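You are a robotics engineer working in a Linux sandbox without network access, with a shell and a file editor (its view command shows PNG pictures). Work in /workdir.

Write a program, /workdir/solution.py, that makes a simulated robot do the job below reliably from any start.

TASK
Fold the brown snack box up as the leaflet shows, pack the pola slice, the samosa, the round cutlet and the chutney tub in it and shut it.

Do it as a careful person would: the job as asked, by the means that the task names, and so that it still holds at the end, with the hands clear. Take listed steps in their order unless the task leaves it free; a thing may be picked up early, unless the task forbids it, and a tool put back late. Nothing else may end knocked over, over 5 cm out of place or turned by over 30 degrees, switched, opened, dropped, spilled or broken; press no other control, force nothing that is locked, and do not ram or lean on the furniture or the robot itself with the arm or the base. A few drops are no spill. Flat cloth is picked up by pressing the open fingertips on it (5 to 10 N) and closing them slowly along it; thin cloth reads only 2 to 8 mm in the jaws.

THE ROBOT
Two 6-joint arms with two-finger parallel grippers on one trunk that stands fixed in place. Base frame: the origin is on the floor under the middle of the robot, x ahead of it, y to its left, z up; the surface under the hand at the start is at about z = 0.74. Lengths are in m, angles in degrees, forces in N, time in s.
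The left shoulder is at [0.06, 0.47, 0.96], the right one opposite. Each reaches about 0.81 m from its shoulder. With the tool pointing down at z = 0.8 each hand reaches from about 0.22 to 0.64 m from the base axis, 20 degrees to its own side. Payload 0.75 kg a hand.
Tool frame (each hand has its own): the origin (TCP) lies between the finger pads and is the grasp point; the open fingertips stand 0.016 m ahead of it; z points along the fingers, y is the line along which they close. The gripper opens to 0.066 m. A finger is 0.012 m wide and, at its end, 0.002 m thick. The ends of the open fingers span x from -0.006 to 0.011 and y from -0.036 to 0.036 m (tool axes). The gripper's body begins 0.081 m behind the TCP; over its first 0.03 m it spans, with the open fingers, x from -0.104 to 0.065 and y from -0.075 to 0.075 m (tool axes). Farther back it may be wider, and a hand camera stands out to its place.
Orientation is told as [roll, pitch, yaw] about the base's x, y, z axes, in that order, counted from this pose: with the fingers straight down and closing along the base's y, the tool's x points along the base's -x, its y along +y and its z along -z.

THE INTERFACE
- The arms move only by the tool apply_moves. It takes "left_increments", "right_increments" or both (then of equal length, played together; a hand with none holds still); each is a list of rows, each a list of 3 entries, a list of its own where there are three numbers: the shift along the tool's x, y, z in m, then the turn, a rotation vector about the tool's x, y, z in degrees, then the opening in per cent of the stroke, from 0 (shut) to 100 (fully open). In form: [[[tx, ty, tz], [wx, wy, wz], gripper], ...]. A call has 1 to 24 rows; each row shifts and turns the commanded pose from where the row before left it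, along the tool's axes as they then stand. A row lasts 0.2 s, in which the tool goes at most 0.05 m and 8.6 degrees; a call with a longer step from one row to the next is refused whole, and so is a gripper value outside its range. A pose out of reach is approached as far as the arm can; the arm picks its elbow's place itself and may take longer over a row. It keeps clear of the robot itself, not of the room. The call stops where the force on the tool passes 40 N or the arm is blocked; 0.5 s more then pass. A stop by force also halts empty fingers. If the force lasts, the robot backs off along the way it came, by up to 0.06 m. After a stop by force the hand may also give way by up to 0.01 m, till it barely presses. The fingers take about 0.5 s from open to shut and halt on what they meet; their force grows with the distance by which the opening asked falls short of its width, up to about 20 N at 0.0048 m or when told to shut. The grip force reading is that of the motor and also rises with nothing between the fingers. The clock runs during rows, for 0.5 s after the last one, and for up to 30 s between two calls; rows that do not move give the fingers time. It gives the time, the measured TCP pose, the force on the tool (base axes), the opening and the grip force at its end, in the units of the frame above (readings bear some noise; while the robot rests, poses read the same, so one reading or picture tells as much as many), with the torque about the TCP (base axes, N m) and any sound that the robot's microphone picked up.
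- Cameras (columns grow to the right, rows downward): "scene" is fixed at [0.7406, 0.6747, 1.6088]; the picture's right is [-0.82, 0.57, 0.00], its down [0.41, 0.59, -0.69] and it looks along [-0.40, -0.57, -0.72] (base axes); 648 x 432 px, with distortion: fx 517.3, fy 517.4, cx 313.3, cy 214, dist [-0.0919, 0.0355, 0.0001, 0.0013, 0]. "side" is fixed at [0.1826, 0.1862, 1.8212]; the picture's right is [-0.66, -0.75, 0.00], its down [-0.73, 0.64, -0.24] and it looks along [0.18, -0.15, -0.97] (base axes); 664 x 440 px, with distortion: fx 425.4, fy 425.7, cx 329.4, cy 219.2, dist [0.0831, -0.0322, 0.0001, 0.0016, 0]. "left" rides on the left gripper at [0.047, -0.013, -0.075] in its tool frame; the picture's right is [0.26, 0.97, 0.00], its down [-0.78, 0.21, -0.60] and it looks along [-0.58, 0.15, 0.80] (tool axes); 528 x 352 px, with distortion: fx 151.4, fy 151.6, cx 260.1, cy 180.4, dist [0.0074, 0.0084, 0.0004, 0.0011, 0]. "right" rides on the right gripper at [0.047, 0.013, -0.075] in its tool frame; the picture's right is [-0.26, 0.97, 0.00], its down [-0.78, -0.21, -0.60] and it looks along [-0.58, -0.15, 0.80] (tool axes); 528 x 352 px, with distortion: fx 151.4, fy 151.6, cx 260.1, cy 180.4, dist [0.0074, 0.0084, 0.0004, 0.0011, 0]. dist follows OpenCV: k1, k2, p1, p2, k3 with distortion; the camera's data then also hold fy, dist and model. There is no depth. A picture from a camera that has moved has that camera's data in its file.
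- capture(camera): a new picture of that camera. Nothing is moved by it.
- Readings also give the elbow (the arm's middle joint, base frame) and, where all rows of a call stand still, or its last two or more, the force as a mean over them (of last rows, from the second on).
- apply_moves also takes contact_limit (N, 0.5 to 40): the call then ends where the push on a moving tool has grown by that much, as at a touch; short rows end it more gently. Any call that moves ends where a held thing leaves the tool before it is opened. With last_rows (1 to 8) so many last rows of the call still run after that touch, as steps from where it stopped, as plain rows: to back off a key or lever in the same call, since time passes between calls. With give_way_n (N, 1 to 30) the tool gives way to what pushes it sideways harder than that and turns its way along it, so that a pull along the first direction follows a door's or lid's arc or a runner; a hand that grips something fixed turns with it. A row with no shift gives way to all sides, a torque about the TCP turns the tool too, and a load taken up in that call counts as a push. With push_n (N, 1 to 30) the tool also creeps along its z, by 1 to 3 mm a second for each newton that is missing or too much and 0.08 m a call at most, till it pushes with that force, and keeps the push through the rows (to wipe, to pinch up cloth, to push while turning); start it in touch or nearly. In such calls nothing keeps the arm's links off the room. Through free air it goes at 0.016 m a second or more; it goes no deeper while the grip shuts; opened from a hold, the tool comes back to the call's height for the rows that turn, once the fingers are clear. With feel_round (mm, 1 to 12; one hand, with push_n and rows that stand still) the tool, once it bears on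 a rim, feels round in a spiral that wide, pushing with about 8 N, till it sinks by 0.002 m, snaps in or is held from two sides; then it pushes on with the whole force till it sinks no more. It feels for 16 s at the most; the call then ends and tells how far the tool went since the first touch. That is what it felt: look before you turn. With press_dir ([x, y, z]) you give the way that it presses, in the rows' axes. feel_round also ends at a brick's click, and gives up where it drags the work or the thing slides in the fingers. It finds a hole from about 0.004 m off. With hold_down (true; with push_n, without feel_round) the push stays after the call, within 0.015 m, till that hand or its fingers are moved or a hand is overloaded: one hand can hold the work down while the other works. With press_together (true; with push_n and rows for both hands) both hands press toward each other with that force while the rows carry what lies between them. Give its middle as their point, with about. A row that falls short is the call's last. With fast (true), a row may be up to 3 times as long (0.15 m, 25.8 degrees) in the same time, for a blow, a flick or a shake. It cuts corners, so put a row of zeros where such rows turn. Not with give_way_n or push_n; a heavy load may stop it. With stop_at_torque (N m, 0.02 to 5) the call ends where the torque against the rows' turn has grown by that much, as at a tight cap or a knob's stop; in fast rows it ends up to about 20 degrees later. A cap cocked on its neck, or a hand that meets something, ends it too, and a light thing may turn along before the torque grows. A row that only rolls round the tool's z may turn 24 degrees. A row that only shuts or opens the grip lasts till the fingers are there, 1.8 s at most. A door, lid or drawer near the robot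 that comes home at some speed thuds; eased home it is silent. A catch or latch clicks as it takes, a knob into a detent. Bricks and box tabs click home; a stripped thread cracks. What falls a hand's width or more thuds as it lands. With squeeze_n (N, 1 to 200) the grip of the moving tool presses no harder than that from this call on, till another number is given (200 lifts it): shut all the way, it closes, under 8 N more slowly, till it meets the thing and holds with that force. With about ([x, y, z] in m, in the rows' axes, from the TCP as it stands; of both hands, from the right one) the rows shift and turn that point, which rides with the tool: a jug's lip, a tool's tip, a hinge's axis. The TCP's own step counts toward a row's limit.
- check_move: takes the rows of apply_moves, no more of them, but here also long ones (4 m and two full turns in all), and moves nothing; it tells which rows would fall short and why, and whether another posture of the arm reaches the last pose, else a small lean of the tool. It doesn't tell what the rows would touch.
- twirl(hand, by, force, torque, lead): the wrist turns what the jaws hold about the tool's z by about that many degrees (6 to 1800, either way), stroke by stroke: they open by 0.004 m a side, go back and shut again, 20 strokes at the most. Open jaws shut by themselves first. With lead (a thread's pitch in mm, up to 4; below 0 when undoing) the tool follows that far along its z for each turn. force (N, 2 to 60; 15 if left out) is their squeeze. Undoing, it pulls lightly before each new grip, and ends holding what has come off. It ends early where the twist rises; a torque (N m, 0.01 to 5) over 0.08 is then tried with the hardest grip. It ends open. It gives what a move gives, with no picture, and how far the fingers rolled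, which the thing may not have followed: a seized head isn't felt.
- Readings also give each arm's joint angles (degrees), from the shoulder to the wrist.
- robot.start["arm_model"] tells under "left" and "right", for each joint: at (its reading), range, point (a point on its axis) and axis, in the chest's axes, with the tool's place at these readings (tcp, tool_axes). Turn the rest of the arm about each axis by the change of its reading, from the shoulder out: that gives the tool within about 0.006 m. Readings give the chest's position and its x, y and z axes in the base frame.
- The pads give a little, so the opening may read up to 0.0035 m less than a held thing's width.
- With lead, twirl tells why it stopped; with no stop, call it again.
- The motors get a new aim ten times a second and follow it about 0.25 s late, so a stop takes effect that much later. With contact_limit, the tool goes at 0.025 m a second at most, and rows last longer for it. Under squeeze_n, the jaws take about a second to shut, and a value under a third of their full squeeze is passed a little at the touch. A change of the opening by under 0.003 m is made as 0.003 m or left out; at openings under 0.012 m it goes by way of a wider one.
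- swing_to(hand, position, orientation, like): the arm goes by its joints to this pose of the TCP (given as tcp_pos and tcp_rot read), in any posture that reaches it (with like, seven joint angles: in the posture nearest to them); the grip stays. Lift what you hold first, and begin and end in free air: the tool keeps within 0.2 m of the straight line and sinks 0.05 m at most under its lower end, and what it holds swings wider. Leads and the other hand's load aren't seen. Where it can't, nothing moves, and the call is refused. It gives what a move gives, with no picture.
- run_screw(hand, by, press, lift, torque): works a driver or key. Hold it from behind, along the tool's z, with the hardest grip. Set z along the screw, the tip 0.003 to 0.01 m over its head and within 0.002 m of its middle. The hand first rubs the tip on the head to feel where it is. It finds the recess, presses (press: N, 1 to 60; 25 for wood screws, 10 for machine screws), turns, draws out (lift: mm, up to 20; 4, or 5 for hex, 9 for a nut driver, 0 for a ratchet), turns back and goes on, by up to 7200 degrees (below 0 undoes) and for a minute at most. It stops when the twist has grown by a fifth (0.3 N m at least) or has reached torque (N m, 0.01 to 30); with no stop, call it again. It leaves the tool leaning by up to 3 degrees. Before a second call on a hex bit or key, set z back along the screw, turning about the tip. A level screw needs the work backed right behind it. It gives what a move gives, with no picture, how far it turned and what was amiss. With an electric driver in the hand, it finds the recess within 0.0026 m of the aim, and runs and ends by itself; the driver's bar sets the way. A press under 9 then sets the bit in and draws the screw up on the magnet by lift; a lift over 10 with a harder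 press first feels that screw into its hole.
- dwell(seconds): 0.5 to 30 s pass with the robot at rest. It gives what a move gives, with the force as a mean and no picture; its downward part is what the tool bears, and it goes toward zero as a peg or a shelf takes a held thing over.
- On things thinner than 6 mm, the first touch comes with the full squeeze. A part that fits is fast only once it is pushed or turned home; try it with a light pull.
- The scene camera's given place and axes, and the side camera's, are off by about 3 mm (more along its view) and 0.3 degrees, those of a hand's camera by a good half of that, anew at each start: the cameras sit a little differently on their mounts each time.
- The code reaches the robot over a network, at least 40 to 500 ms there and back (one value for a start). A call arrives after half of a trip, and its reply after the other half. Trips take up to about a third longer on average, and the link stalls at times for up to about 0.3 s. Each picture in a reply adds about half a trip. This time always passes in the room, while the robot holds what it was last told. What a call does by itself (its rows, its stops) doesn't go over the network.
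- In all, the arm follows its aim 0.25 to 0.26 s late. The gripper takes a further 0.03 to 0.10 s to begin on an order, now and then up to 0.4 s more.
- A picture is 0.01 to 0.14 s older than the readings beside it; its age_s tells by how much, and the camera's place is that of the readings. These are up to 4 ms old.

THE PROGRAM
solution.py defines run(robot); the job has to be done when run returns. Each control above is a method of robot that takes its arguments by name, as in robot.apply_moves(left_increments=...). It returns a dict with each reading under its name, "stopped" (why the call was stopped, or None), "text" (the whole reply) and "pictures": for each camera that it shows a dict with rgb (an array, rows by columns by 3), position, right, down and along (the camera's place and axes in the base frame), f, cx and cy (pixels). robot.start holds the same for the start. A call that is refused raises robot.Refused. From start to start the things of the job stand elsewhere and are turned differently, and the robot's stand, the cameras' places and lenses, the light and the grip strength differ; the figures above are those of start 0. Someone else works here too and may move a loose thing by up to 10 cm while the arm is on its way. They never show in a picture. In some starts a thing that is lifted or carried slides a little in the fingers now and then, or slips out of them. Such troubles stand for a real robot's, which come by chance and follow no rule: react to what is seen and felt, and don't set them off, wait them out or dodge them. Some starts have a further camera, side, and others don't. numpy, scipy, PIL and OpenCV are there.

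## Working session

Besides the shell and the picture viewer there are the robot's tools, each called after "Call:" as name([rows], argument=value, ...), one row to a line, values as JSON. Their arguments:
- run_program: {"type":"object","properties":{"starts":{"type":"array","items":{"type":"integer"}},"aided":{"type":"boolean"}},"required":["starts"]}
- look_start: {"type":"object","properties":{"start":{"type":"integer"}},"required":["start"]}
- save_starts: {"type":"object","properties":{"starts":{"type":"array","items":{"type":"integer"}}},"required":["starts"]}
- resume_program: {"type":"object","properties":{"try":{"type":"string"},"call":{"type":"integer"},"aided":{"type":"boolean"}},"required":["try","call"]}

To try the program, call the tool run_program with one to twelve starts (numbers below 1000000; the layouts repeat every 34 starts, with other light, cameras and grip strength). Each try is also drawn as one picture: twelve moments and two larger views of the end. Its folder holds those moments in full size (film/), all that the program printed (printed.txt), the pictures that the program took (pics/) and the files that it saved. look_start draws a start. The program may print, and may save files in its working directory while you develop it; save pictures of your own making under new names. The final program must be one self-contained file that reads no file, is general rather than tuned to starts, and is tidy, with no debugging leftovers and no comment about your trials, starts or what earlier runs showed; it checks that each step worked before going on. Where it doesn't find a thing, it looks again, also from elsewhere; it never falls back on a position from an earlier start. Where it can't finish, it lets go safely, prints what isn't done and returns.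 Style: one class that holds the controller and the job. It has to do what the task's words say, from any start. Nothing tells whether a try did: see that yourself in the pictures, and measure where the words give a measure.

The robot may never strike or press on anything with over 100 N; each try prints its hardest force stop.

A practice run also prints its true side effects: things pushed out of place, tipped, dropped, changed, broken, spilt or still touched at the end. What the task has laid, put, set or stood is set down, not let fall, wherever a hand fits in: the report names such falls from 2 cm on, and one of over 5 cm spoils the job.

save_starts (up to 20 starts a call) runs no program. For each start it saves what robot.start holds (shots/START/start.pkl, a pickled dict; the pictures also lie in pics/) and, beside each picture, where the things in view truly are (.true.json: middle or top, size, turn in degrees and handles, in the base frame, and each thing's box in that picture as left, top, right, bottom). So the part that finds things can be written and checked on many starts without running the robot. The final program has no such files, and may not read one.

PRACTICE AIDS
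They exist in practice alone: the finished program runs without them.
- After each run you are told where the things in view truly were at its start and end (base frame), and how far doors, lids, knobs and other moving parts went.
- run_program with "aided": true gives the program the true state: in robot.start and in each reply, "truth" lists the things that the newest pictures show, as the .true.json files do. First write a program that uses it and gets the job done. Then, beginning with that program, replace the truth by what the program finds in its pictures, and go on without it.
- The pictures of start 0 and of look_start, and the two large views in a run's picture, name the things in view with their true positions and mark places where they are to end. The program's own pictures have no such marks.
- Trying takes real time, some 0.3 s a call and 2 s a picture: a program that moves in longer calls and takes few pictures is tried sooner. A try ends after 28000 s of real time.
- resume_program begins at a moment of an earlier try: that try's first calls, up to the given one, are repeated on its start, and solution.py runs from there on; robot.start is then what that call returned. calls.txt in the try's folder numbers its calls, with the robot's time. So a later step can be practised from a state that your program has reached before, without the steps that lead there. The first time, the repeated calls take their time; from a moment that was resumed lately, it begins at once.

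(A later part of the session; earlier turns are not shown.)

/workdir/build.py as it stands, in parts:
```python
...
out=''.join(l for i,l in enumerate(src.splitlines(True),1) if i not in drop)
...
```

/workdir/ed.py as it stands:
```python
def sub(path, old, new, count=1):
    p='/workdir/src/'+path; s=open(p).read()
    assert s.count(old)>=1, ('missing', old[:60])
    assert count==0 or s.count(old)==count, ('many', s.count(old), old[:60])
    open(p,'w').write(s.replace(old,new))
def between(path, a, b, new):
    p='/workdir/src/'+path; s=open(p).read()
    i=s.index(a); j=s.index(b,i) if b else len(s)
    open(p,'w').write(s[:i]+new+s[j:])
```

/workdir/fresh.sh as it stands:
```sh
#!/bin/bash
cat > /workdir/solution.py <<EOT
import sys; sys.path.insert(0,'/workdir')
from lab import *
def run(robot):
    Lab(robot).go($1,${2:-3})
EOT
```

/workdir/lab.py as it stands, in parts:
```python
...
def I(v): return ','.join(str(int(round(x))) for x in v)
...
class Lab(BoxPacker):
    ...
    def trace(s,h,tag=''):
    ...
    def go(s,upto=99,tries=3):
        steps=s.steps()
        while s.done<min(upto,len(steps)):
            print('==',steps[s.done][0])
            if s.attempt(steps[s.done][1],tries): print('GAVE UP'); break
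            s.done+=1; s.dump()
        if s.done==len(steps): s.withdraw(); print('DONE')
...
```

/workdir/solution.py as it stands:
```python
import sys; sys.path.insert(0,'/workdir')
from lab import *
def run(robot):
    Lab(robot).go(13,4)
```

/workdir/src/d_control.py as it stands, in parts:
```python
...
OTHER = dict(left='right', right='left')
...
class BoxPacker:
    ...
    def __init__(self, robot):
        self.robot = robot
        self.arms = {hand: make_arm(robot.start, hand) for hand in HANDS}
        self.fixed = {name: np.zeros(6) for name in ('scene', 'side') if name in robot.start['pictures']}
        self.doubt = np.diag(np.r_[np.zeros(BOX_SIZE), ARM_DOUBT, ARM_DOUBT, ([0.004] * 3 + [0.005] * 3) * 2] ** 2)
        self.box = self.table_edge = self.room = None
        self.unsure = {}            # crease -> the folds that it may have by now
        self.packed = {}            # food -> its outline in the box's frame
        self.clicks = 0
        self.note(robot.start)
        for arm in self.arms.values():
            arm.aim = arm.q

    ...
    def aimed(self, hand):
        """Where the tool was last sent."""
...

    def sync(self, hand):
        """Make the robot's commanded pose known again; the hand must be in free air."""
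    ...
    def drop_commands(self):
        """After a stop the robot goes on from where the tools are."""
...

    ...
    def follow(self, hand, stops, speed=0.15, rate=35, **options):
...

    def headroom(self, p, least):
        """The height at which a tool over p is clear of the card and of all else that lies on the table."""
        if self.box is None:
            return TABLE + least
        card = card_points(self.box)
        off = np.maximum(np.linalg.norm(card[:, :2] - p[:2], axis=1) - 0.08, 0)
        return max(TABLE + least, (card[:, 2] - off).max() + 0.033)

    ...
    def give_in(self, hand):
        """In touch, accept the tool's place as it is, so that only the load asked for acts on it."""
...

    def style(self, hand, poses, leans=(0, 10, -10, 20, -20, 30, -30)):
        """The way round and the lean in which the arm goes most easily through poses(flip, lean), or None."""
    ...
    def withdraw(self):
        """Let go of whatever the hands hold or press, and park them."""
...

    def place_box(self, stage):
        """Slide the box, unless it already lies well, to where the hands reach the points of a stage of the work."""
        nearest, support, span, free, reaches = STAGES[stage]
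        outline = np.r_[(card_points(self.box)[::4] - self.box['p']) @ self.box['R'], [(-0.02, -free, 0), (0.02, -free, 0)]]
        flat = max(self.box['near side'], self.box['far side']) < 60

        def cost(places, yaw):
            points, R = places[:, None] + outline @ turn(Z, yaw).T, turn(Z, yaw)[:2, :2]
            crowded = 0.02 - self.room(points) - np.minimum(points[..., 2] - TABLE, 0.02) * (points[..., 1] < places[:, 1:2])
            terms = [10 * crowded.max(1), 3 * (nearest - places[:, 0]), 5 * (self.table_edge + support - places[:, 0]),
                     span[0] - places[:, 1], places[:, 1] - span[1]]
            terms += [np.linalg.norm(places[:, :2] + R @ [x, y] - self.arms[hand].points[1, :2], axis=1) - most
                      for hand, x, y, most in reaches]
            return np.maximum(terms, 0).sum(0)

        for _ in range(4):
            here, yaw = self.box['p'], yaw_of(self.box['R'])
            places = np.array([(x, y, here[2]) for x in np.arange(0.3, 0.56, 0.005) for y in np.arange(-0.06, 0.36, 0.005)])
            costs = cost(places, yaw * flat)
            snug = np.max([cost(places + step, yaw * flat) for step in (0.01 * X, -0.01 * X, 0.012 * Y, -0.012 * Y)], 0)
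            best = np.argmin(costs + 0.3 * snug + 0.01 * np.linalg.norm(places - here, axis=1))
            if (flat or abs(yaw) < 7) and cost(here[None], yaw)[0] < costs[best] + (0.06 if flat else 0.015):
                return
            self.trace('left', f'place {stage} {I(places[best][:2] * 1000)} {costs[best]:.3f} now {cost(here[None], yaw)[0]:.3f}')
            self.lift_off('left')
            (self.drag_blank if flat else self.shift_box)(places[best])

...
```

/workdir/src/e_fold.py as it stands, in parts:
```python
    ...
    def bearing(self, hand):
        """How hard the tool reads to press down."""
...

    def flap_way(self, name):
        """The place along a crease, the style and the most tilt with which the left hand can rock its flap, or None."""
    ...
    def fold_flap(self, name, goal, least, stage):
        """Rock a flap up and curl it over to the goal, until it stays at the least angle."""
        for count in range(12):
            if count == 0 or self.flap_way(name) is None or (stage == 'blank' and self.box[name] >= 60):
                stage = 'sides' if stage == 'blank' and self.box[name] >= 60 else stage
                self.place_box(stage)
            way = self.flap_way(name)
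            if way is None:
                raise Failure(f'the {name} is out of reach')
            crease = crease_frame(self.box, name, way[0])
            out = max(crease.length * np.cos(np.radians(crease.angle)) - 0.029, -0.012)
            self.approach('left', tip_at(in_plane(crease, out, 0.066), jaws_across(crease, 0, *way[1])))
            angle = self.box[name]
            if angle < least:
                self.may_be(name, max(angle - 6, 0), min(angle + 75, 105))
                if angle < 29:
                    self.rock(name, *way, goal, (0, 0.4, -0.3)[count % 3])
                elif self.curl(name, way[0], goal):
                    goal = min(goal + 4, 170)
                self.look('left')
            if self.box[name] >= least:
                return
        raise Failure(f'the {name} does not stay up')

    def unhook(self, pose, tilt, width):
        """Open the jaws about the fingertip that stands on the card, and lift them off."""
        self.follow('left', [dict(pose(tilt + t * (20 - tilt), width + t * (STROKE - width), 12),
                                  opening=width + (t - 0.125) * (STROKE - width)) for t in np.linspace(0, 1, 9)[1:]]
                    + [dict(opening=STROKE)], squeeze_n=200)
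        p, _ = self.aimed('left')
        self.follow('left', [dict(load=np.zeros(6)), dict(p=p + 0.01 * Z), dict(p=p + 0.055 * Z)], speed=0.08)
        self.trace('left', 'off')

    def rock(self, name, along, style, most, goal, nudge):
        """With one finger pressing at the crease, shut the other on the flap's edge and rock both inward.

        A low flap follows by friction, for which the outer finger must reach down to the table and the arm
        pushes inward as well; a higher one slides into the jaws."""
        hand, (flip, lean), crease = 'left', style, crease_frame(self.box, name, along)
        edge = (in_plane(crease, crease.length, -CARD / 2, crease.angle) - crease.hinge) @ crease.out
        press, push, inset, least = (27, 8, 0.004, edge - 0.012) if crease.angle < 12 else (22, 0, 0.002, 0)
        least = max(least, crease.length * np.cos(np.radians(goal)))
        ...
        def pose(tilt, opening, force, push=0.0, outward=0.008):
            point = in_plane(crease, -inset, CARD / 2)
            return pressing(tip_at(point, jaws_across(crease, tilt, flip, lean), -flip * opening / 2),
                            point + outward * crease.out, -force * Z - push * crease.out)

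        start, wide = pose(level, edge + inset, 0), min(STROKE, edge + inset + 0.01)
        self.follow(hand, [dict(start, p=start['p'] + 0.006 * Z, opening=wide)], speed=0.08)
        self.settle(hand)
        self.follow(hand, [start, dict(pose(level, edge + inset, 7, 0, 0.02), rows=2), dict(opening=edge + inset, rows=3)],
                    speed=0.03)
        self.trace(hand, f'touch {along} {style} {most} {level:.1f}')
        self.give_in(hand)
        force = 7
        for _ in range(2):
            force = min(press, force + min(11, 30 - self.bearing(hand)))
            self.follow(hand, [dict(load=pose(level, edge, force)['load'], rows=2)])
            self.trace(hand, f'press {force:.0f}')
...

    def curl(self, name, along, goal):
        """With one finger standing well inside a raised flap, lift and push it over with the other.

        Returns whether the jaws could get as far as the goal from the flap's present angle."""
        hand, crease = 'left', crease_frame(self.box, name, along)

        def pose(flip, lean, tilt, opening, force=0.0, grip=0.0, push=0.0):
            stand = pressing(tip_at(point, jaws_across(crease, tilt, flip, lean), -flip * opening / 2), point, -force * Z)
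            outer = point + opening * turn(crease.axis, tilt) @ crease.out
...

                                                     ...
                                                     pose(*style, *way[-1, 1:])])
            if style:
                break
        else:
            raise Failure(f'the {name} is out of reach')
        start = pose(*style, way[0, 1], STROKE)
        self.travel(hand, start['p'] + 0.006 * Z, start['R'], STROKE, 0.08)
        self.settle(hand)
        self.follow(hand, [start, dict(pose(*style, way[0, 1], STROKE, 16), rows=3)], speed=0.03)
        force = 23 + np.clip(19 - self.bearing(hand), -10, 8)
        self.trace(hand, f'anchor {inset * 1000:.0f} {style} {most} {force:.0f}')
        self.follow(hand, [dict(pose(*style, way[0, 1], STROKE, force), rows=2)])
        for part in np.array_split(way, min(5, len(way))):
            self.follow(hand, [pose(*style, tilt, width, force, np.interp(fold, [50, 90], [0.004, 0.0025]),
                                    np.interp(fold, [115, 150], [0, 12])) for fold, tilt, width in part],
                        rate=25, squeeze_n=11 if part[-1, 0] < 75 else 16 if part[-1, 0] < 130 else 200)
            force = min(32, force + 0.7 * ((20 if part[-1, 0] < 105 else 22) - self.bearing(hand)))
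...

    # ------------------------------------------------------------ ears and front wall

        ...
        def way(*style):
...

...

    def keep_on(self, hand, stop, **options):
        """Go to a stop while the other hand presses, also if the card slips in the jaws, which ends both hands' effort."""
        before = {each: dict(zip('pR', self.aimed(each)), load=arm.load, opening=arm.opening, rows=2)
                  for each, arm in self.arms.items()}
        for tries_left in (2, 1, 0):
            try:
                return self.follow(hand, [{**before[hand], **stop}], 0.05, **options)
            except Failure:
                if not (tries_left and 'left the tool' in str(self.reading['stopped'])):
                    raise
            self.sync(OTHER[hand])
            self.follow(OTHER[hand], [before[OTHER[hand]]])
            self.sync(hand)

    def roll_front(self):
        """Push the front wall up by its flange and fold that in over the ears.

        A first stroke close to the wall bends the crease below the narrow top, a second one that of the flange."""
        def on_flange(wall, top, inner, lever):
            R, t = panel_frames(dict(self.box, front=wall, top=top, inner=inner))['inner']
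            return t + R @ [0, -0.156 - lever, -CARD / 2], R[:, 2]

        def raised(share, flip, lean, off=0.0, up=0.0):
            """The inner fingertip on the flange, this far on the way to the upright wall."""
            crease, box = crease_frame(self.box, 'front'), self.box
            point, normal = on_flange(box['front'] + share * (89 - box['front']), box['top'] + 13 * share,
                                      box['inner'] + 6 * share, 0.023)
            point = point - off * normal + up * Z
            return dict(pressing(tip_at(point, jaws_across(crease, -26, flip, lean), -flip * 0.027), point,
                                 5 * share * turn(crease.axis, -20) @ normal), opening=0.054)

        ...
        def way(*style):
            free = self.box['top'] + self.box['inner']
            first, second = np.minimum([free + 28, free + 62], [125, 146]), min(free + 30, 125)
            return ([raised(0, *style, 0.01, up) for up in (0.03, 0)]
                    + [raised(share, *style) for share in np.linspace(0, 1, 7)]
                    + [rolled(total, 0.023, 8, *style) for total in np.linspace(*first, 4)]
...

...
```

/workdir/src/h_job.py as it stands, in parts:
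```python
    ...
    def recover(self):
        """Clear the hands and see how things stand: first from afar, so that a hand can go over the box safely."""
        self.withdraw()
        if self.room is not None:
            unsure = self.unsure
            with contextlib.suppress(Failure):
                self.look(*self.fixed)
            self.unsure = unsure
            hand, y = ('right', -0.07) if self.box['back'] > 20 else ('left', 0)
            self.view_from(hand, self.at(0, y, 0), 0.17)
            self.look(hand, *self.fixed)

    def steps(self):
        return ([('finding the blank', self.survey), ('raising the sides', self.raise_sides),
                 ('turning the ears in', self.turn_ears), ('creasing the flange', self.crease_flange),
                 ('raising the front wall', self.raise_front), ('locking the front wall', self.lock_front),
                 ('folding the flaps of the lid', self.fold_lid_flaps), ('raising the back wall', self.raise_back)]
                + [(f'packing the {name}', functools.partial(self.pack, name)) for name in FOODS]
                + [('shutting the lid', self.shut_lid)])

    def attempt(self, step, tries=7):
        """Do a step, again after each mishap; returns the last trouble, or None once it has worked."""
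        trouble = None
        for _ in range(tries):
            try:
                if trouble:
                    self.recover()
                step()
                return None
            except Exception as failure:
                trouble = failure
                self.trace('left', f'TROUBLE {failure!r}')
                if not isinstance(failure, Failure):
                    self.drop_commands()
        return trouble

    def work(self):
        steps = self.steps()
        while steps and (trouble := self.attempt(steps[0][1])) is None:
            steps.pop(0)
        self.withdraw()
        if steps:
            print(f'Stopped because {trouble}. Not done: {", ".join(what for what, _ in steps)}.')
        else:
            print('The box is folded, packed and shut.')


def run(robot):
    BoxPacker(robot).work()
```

```bash
cd /workdir && cat > /tmp/e.py <<'EOF'
from ed import *
between('e_fold.py','    def unhook(','    def rock(','''    def unhook(self, crease, flip, pose):
        """Open the jaws about the fingertip that stands on the card, as pose(tilt, opening, force) has it, and lift off."""
        hand = 'left'
        for _ in range(3):
            with contextlib.suppress(Failure):
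                if self.arms[hand].adrift:
                    self.sync(hand)
                across, width = flip * self.aimed(hand)[1][:, 1], min(self.reading[hand + '_opening'] + 0.002, STROKE)
                tilt = np.degrees(np.arctan2(across @ crease.up, across @ crease.out))
                self.follow(hand, [dict(pose(tilt + t * (min(tilt, 20) - tilt), width + t * (STROKE - width), 12),
                                        opening=width + (t - 0.125) * (STROKE - width)) for t in np.linspace(0, 1, 9)[1:]]
                            + [dict(opening=STROKE)], squeeze_n=200)
                break
        p, _ = self.aimed(hand)
        self.follow(hand, [dict(load=np.zeros(6)), dict(p=p + 0.01 * Z), dict(p=p + 0.055 * Z)], speed=0.08)
        self.trace(hand, 'off')

''')
between('e_fold.py','''        self.follow(hand, [start, dict(pose(level, edge + inset, 7, 0, 0.02)''','    def curl(','''        with contextlib.suppress(Failure):
            self.follow(hand, [start, dict(pose(level, edge + inset, 7, 0, 0.02), rows=2),
                               dict(opening=edge + inset, rows=3)], speed=0.03)
            self.trace(hand, f'touch {along} {style} {most} {level:.1f}')
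            self.give_in(hand)
            force = 7
            for _ in range(2):
                force = min(press, force + min(11, 30 - self.bearing(hand)))
                self.follow(hand, [dict(load=pose(level, edge, force)['load'], rows=2)])
                self.trace(hand, f'press {force:.0f}')
            self.follow(hand, [dict(opening=least, rows=4 if push else 6),
                               dict(load=pose(level, edge, force, push)['load'], rows=2)], squeeze_n=8 if push else 15)
            self.trace(hand, f'pinch {np.degrees(np.arcsin(flip * self.pose(hand)[1][2, 1])):.1f}')
            width = self.reading[hand + '_opening'] + 0.002
            most = np.clip(goal - max(25, np.degrees(np.arccos(min(1, (width - inset) / crease.length)))), level + 1, most)
            self.follow(hand, [dict(rows=1)] + [pose(tilt, width, force - max(tilt - 15, 0) / 5, push)
                                                for tilt in np.linspace(level, most, 10)[1:]] + [dict(rows=3)], squeeze_n=15)
            self.trace(hand, 'rock')
        self.unhook(crease, flip, pose)

''')
between('e_fold.py','''        self.follow(hand, [start, dict(pose(*style, way[0, 1], STROKE, 16)''','''    # ------------------------------------------------------------ ears and front wall''','''        reached = False
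        with contextlib.suppress(Failure):
            self.follow(hand, [start, dict(pose(*style, way[0, 1], STROKE, 16), rows=3)], speed=0.03)
            force = 23 + np.clip(19 - self.bearing(hand), -10, 8)
            self.trace(hand, f'anchor {inset * 1000:.0f} {style} {most} {force:.0f}')
            self.follow(hand, [dict(pose(*style, way[0, 1], STROKE, force), rows=2)])
            for part in np.array_split(way, min(5, len(way))):
                stops = [pose(*style, tilt, width, force, np.interp(fold, [50, 90], [0.004, 0.0025]),
                              np.interp(fold, [115, 150], [0, 12])) for fold, tilt, width in part]
                self.keep_on(hand, stops[-1], stops[:-1], 0.15, rate=25,
                             squeeze_n=11 if part[-1, 0] < 75 else 16 if part[-1, 0] < 130 else 200)
                force = min(32, force + 0.7 * ((20 if part[-1, 0] < 105 else 22) - self.bearing(hand)))
                self.trace(hand, f'curl {I(part[-1] * [1, 1, 1000])} {force:.0f}')
            self.follow(hand, [dict(rows=14)])
            self.trace(hand, 'dwell')
            reached = way[-1, 0] > goal - 1
            self.follow(hand, [dict(load=pose(*style, *way[-1, 1:], 7)['load'], rows=2)])
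        self.unhook(crease, style[0], functools.partial(pose, *style))
        return reached

''')
between('e_fold.py','    def keep_on(','    def roll_front(','')
sub('d_control.py','''    def headroom(self, p, least):''','''    def keep_on(self, hand, stop, via=(), speed=0.05, **options):
        """Go to a stop in touch with the card, also if that slips in the jaws, which ends the effort of both hands."""
        other = OTHER[hand]
        before = {each: dict(zip('pR', self.aimed(each)), load=arm.load, opening=arm.opening, rows=1 if via else 2)
                  for each, arm in self.arms.items()}
        for tries_left in range(5, -1, -1):
            try:
                return self.follow(hand, [*via, {**before[hand], **stop}], speed, **options)
            except Failure:
                if not (tries_left and 'left the tool' in str(self.reading['stopped'])):
                    raise
            if before[other]['load'].any():
                self.sync(other)
                self.follow(other, [before[other]])
            self.sync(hand)
            via = via and [dict(load=before[hand]['load'], rows=2)]

    def headroom(self, p, least):''')
sub('e_fold.py','''            if count == 0 or self.flap_way(name) is None or (stage == 'blank' and self.box[name] >= 60):
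                stage = 'sides' if stage == 'blank' and self.box[name] >= 60 else stage
                self.place_box(stage)
''','''            standing, stranded = stage == 'blank' and self.box[name] >= 60, self.flap_way(name) is None
            if count == 0 or standing or stranded or self.box['p'][0] < self.table_edge + 0.035:
                stage = 'sides' if standing else stage
                self.place_box(stage, stranded and count > 0)
            if stranded and self.flap_way(name) is None:
                self.place_box(stage, True)
''')
sub('d_control.py','def place_box(self, stage):','def place_box(self, stage, exactly=False):')
sub('d_control.py','''            if (flat or abs(yaw) < 7) and cost(here[None], yaw)[0] < costs[best] + (0.06 if flat else 0.015):
''','''            if (flat or abs(yaw) < 7) and cost(here[None], yaw)[0] < costs[best] + slack:
''')
sub('d_control.py','''        flat = max(self.box['near side'], self.box['far side']) < 60
''','''        flat = max(self.box['near side'], self.box['far side']) < 60
        slack = (0.045 if flat else 0.015) / (4 if exactly or 'reach' in str(self.trouble) else 1)
''')
sub('d_control.py','''        self.box = self.table_edge = self.room = None
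''','''        self.box = self.table_edge = self.room = self.trouble = None
''')
between('h_job.py','    def attempt(','def run(robot)','''    def attempt(self, step, tries=7):
        """Do a step, again after each mishap; returns whether it has worked."""
        self.trouble = None
        for _ in range(tries):
            try:
                if self.trouble:
                    self.recover()
                step()
                return True
            except Exception as trouble:
                self.trouble = trouble
                self.trace('left', f'TROUBLE {trouble!r}')
                if not isinstance(trouble, Failure):
                    self.drop_commands()
        return False

    def work(self):
        steps = self.steps()
        while steps and self.attempt(steps[0][1]):
            steps.pop(0)
        self.withdraw()
        if steps:
            print(f'Stopped because {self.trouble}. Not done: {", ".join(what for what, _ in steps)}.')
        else:
            print('The box is folded, packed and shut.')


''')
sub('e_fold.py','''            point, normal = on_flange(box['front'] + share * (89 - box['front']), box['top'] + 13 * share,
                                      box['inner'] + 6 * share, 0.023)''','''            point, normal = on_flange(box['front'] + share * (89 - box['front']), min(box['top'], 50) + 13 * share,
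                                      box['inner'] + 6 * share, 0.018)''')
sub('e_fold.py',"free = self.box['top'] + self.box['inner']","free = min(self.box['top'], 50) + self.box['inner']")
EOF
python3 /tmp/e.py; sed -i "s/if s.attempt(steps\[s.done\]\[1\],tries): print/if not s.attempt(steps[s.done][1],tries): print/" lab.py; sed -n '/def fold_flap/,/def unhook/p' src/e_fold.py; cat build.py
```

```text
    def fold_flap(self, name, goal, least, stage):
        """Rock a flap up and curl it over to the goal, until it stays at the least angle."""
        for count in range(12):
            standing, stranded = stage == 'blank' and self.box[name] >= 60, self.flap_way(name) is None
            if count == 0 or standing or stranded or self.box['p'][0] < self.table_edge + 0.035:
                stage = 'sides' if standing else stage
                self.place_box(stage, stranded and count > 0)
            if stranded and self.flap_way(name) is None:
                self.place_box(stage, True)
            way = self.flap_way(name)
            if way is None:
                raise Failure(f'the {name} is out of reach')
            crease = crease_frame(self.box, name, way[0])
            out = max(crease.length * np.cos(np.radians(crease.angle)) - 0.029, -0.012)
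            self.approach('left', tip_at(in_plane(crease, out, 0.066), jaws_across(crease, 0, *way[1])))
            angle = self.box[name]
            if angle < least:
                self.may_be(name, max(angle - 6, 0), min(angle + 75, 105))
                if angle < 29:
                    self.rock(name, *way, goal, (0, 0.4, -0.3)[count % 3])
                elif self.curl(name, way[0], goal):
                    goal = min(goal + 4, 170)
                self.look('left')
            if self.box[name] >= least:
                return
        raise Failure(f'the {name} does not stay up')

    def unhook(self, crease, flip, pose):
import ast,glob,re,sys
src=''.join(open(f).read() for f in sorted(glob.glob('/workdir/src/[a-h]_*.py')))
drop=set()
for n in ast.walk(ast.parse(src)):
    if isinstance(n,ast.Expr) and isinstance(n.value,ast.Call) and isinstance(n.value.func,ast.Attribute) and n.value.func.attr in('trace','check','dump'):
        drop|=set(range(n.lineno,n.end_lineno+1))
out=''.join(l for i,l in enumerate(src.splitlines(True),1) if i not in drop)
compile(out,'s','exec')
assert not re.search(r'\bI\(|getattr\(self',out)
open(sys.argv[1] if len(sys.argv)>1 else '/workdir/solution.py','w').write(out)
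print(len(out.splitlines()),'lines; longest',max(map(len,out.splitlines())))
```

```bash
cd /workdir && cat > /tmp/e.py <<'EOF'
from ed import *
between('e_fold.py','''            standing, stranded =''','''            way = self.flap_way(name)
''','''            standing = stage == 'blank' and self.box[name] >= 60
            stage = 'sides' if standing else stage
            if count == 0 or standing or self.box['p'][0] < self.table_edge + 0.035:
                self.place_box(stage)
            if self.flap_way(name) is None:
                self.place_box(stage, True)
''')
EOF
python3 /tmp/e.py; python3 build.py /tmp/s.py; python3 -m pyflakes /tmp/s.py 2>&1 | head; cat > sum.sh <<'EOF'
#!/bin/bash
# usage: sum.sh RUN
for r in runs/$1_*; do echo "## $r $(grep -c FIT $r/out.txt) fits, $(grep -c BADFIT $r/out.txt) bad, $(grep -c weak $r/out.txt) weak, $(grep -c '!!' $r/out.txt) stops; $(grep dump $r/out.txt | tail -1) $(grep -E 'GAVE|DONE' $r/out.txt)"; grep -E "TROUBLE|Error|^ +[a-z_<>]+ <" $r/out.txt | sed 's/Failure//; s/) l .*/)/' | cut -c1-110 | head -12; grep "home" $r/out.txt | tail -1 | sed 's/.* o / home o /' | cut -c1-60; done
EOF
cat > show.sh <<'EOF'
#!/bin/bash
awk -v a=$2 -v b=$3 '($1+0>=a && $1+0<=b) || (($1=="!!"||$1=="~~") && $2>=a && $2<=b)' runs/$1/out.txt | sed 's/apply_moves stopped in//; s/the commanded.*//' | cut -c1-${4:-115}
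EOF
chmod +x sum.sh show.sh; ./fresh.sh 13 5
```

```text
1967 lines; longest 130
python3.13: No module named pyflakes
```

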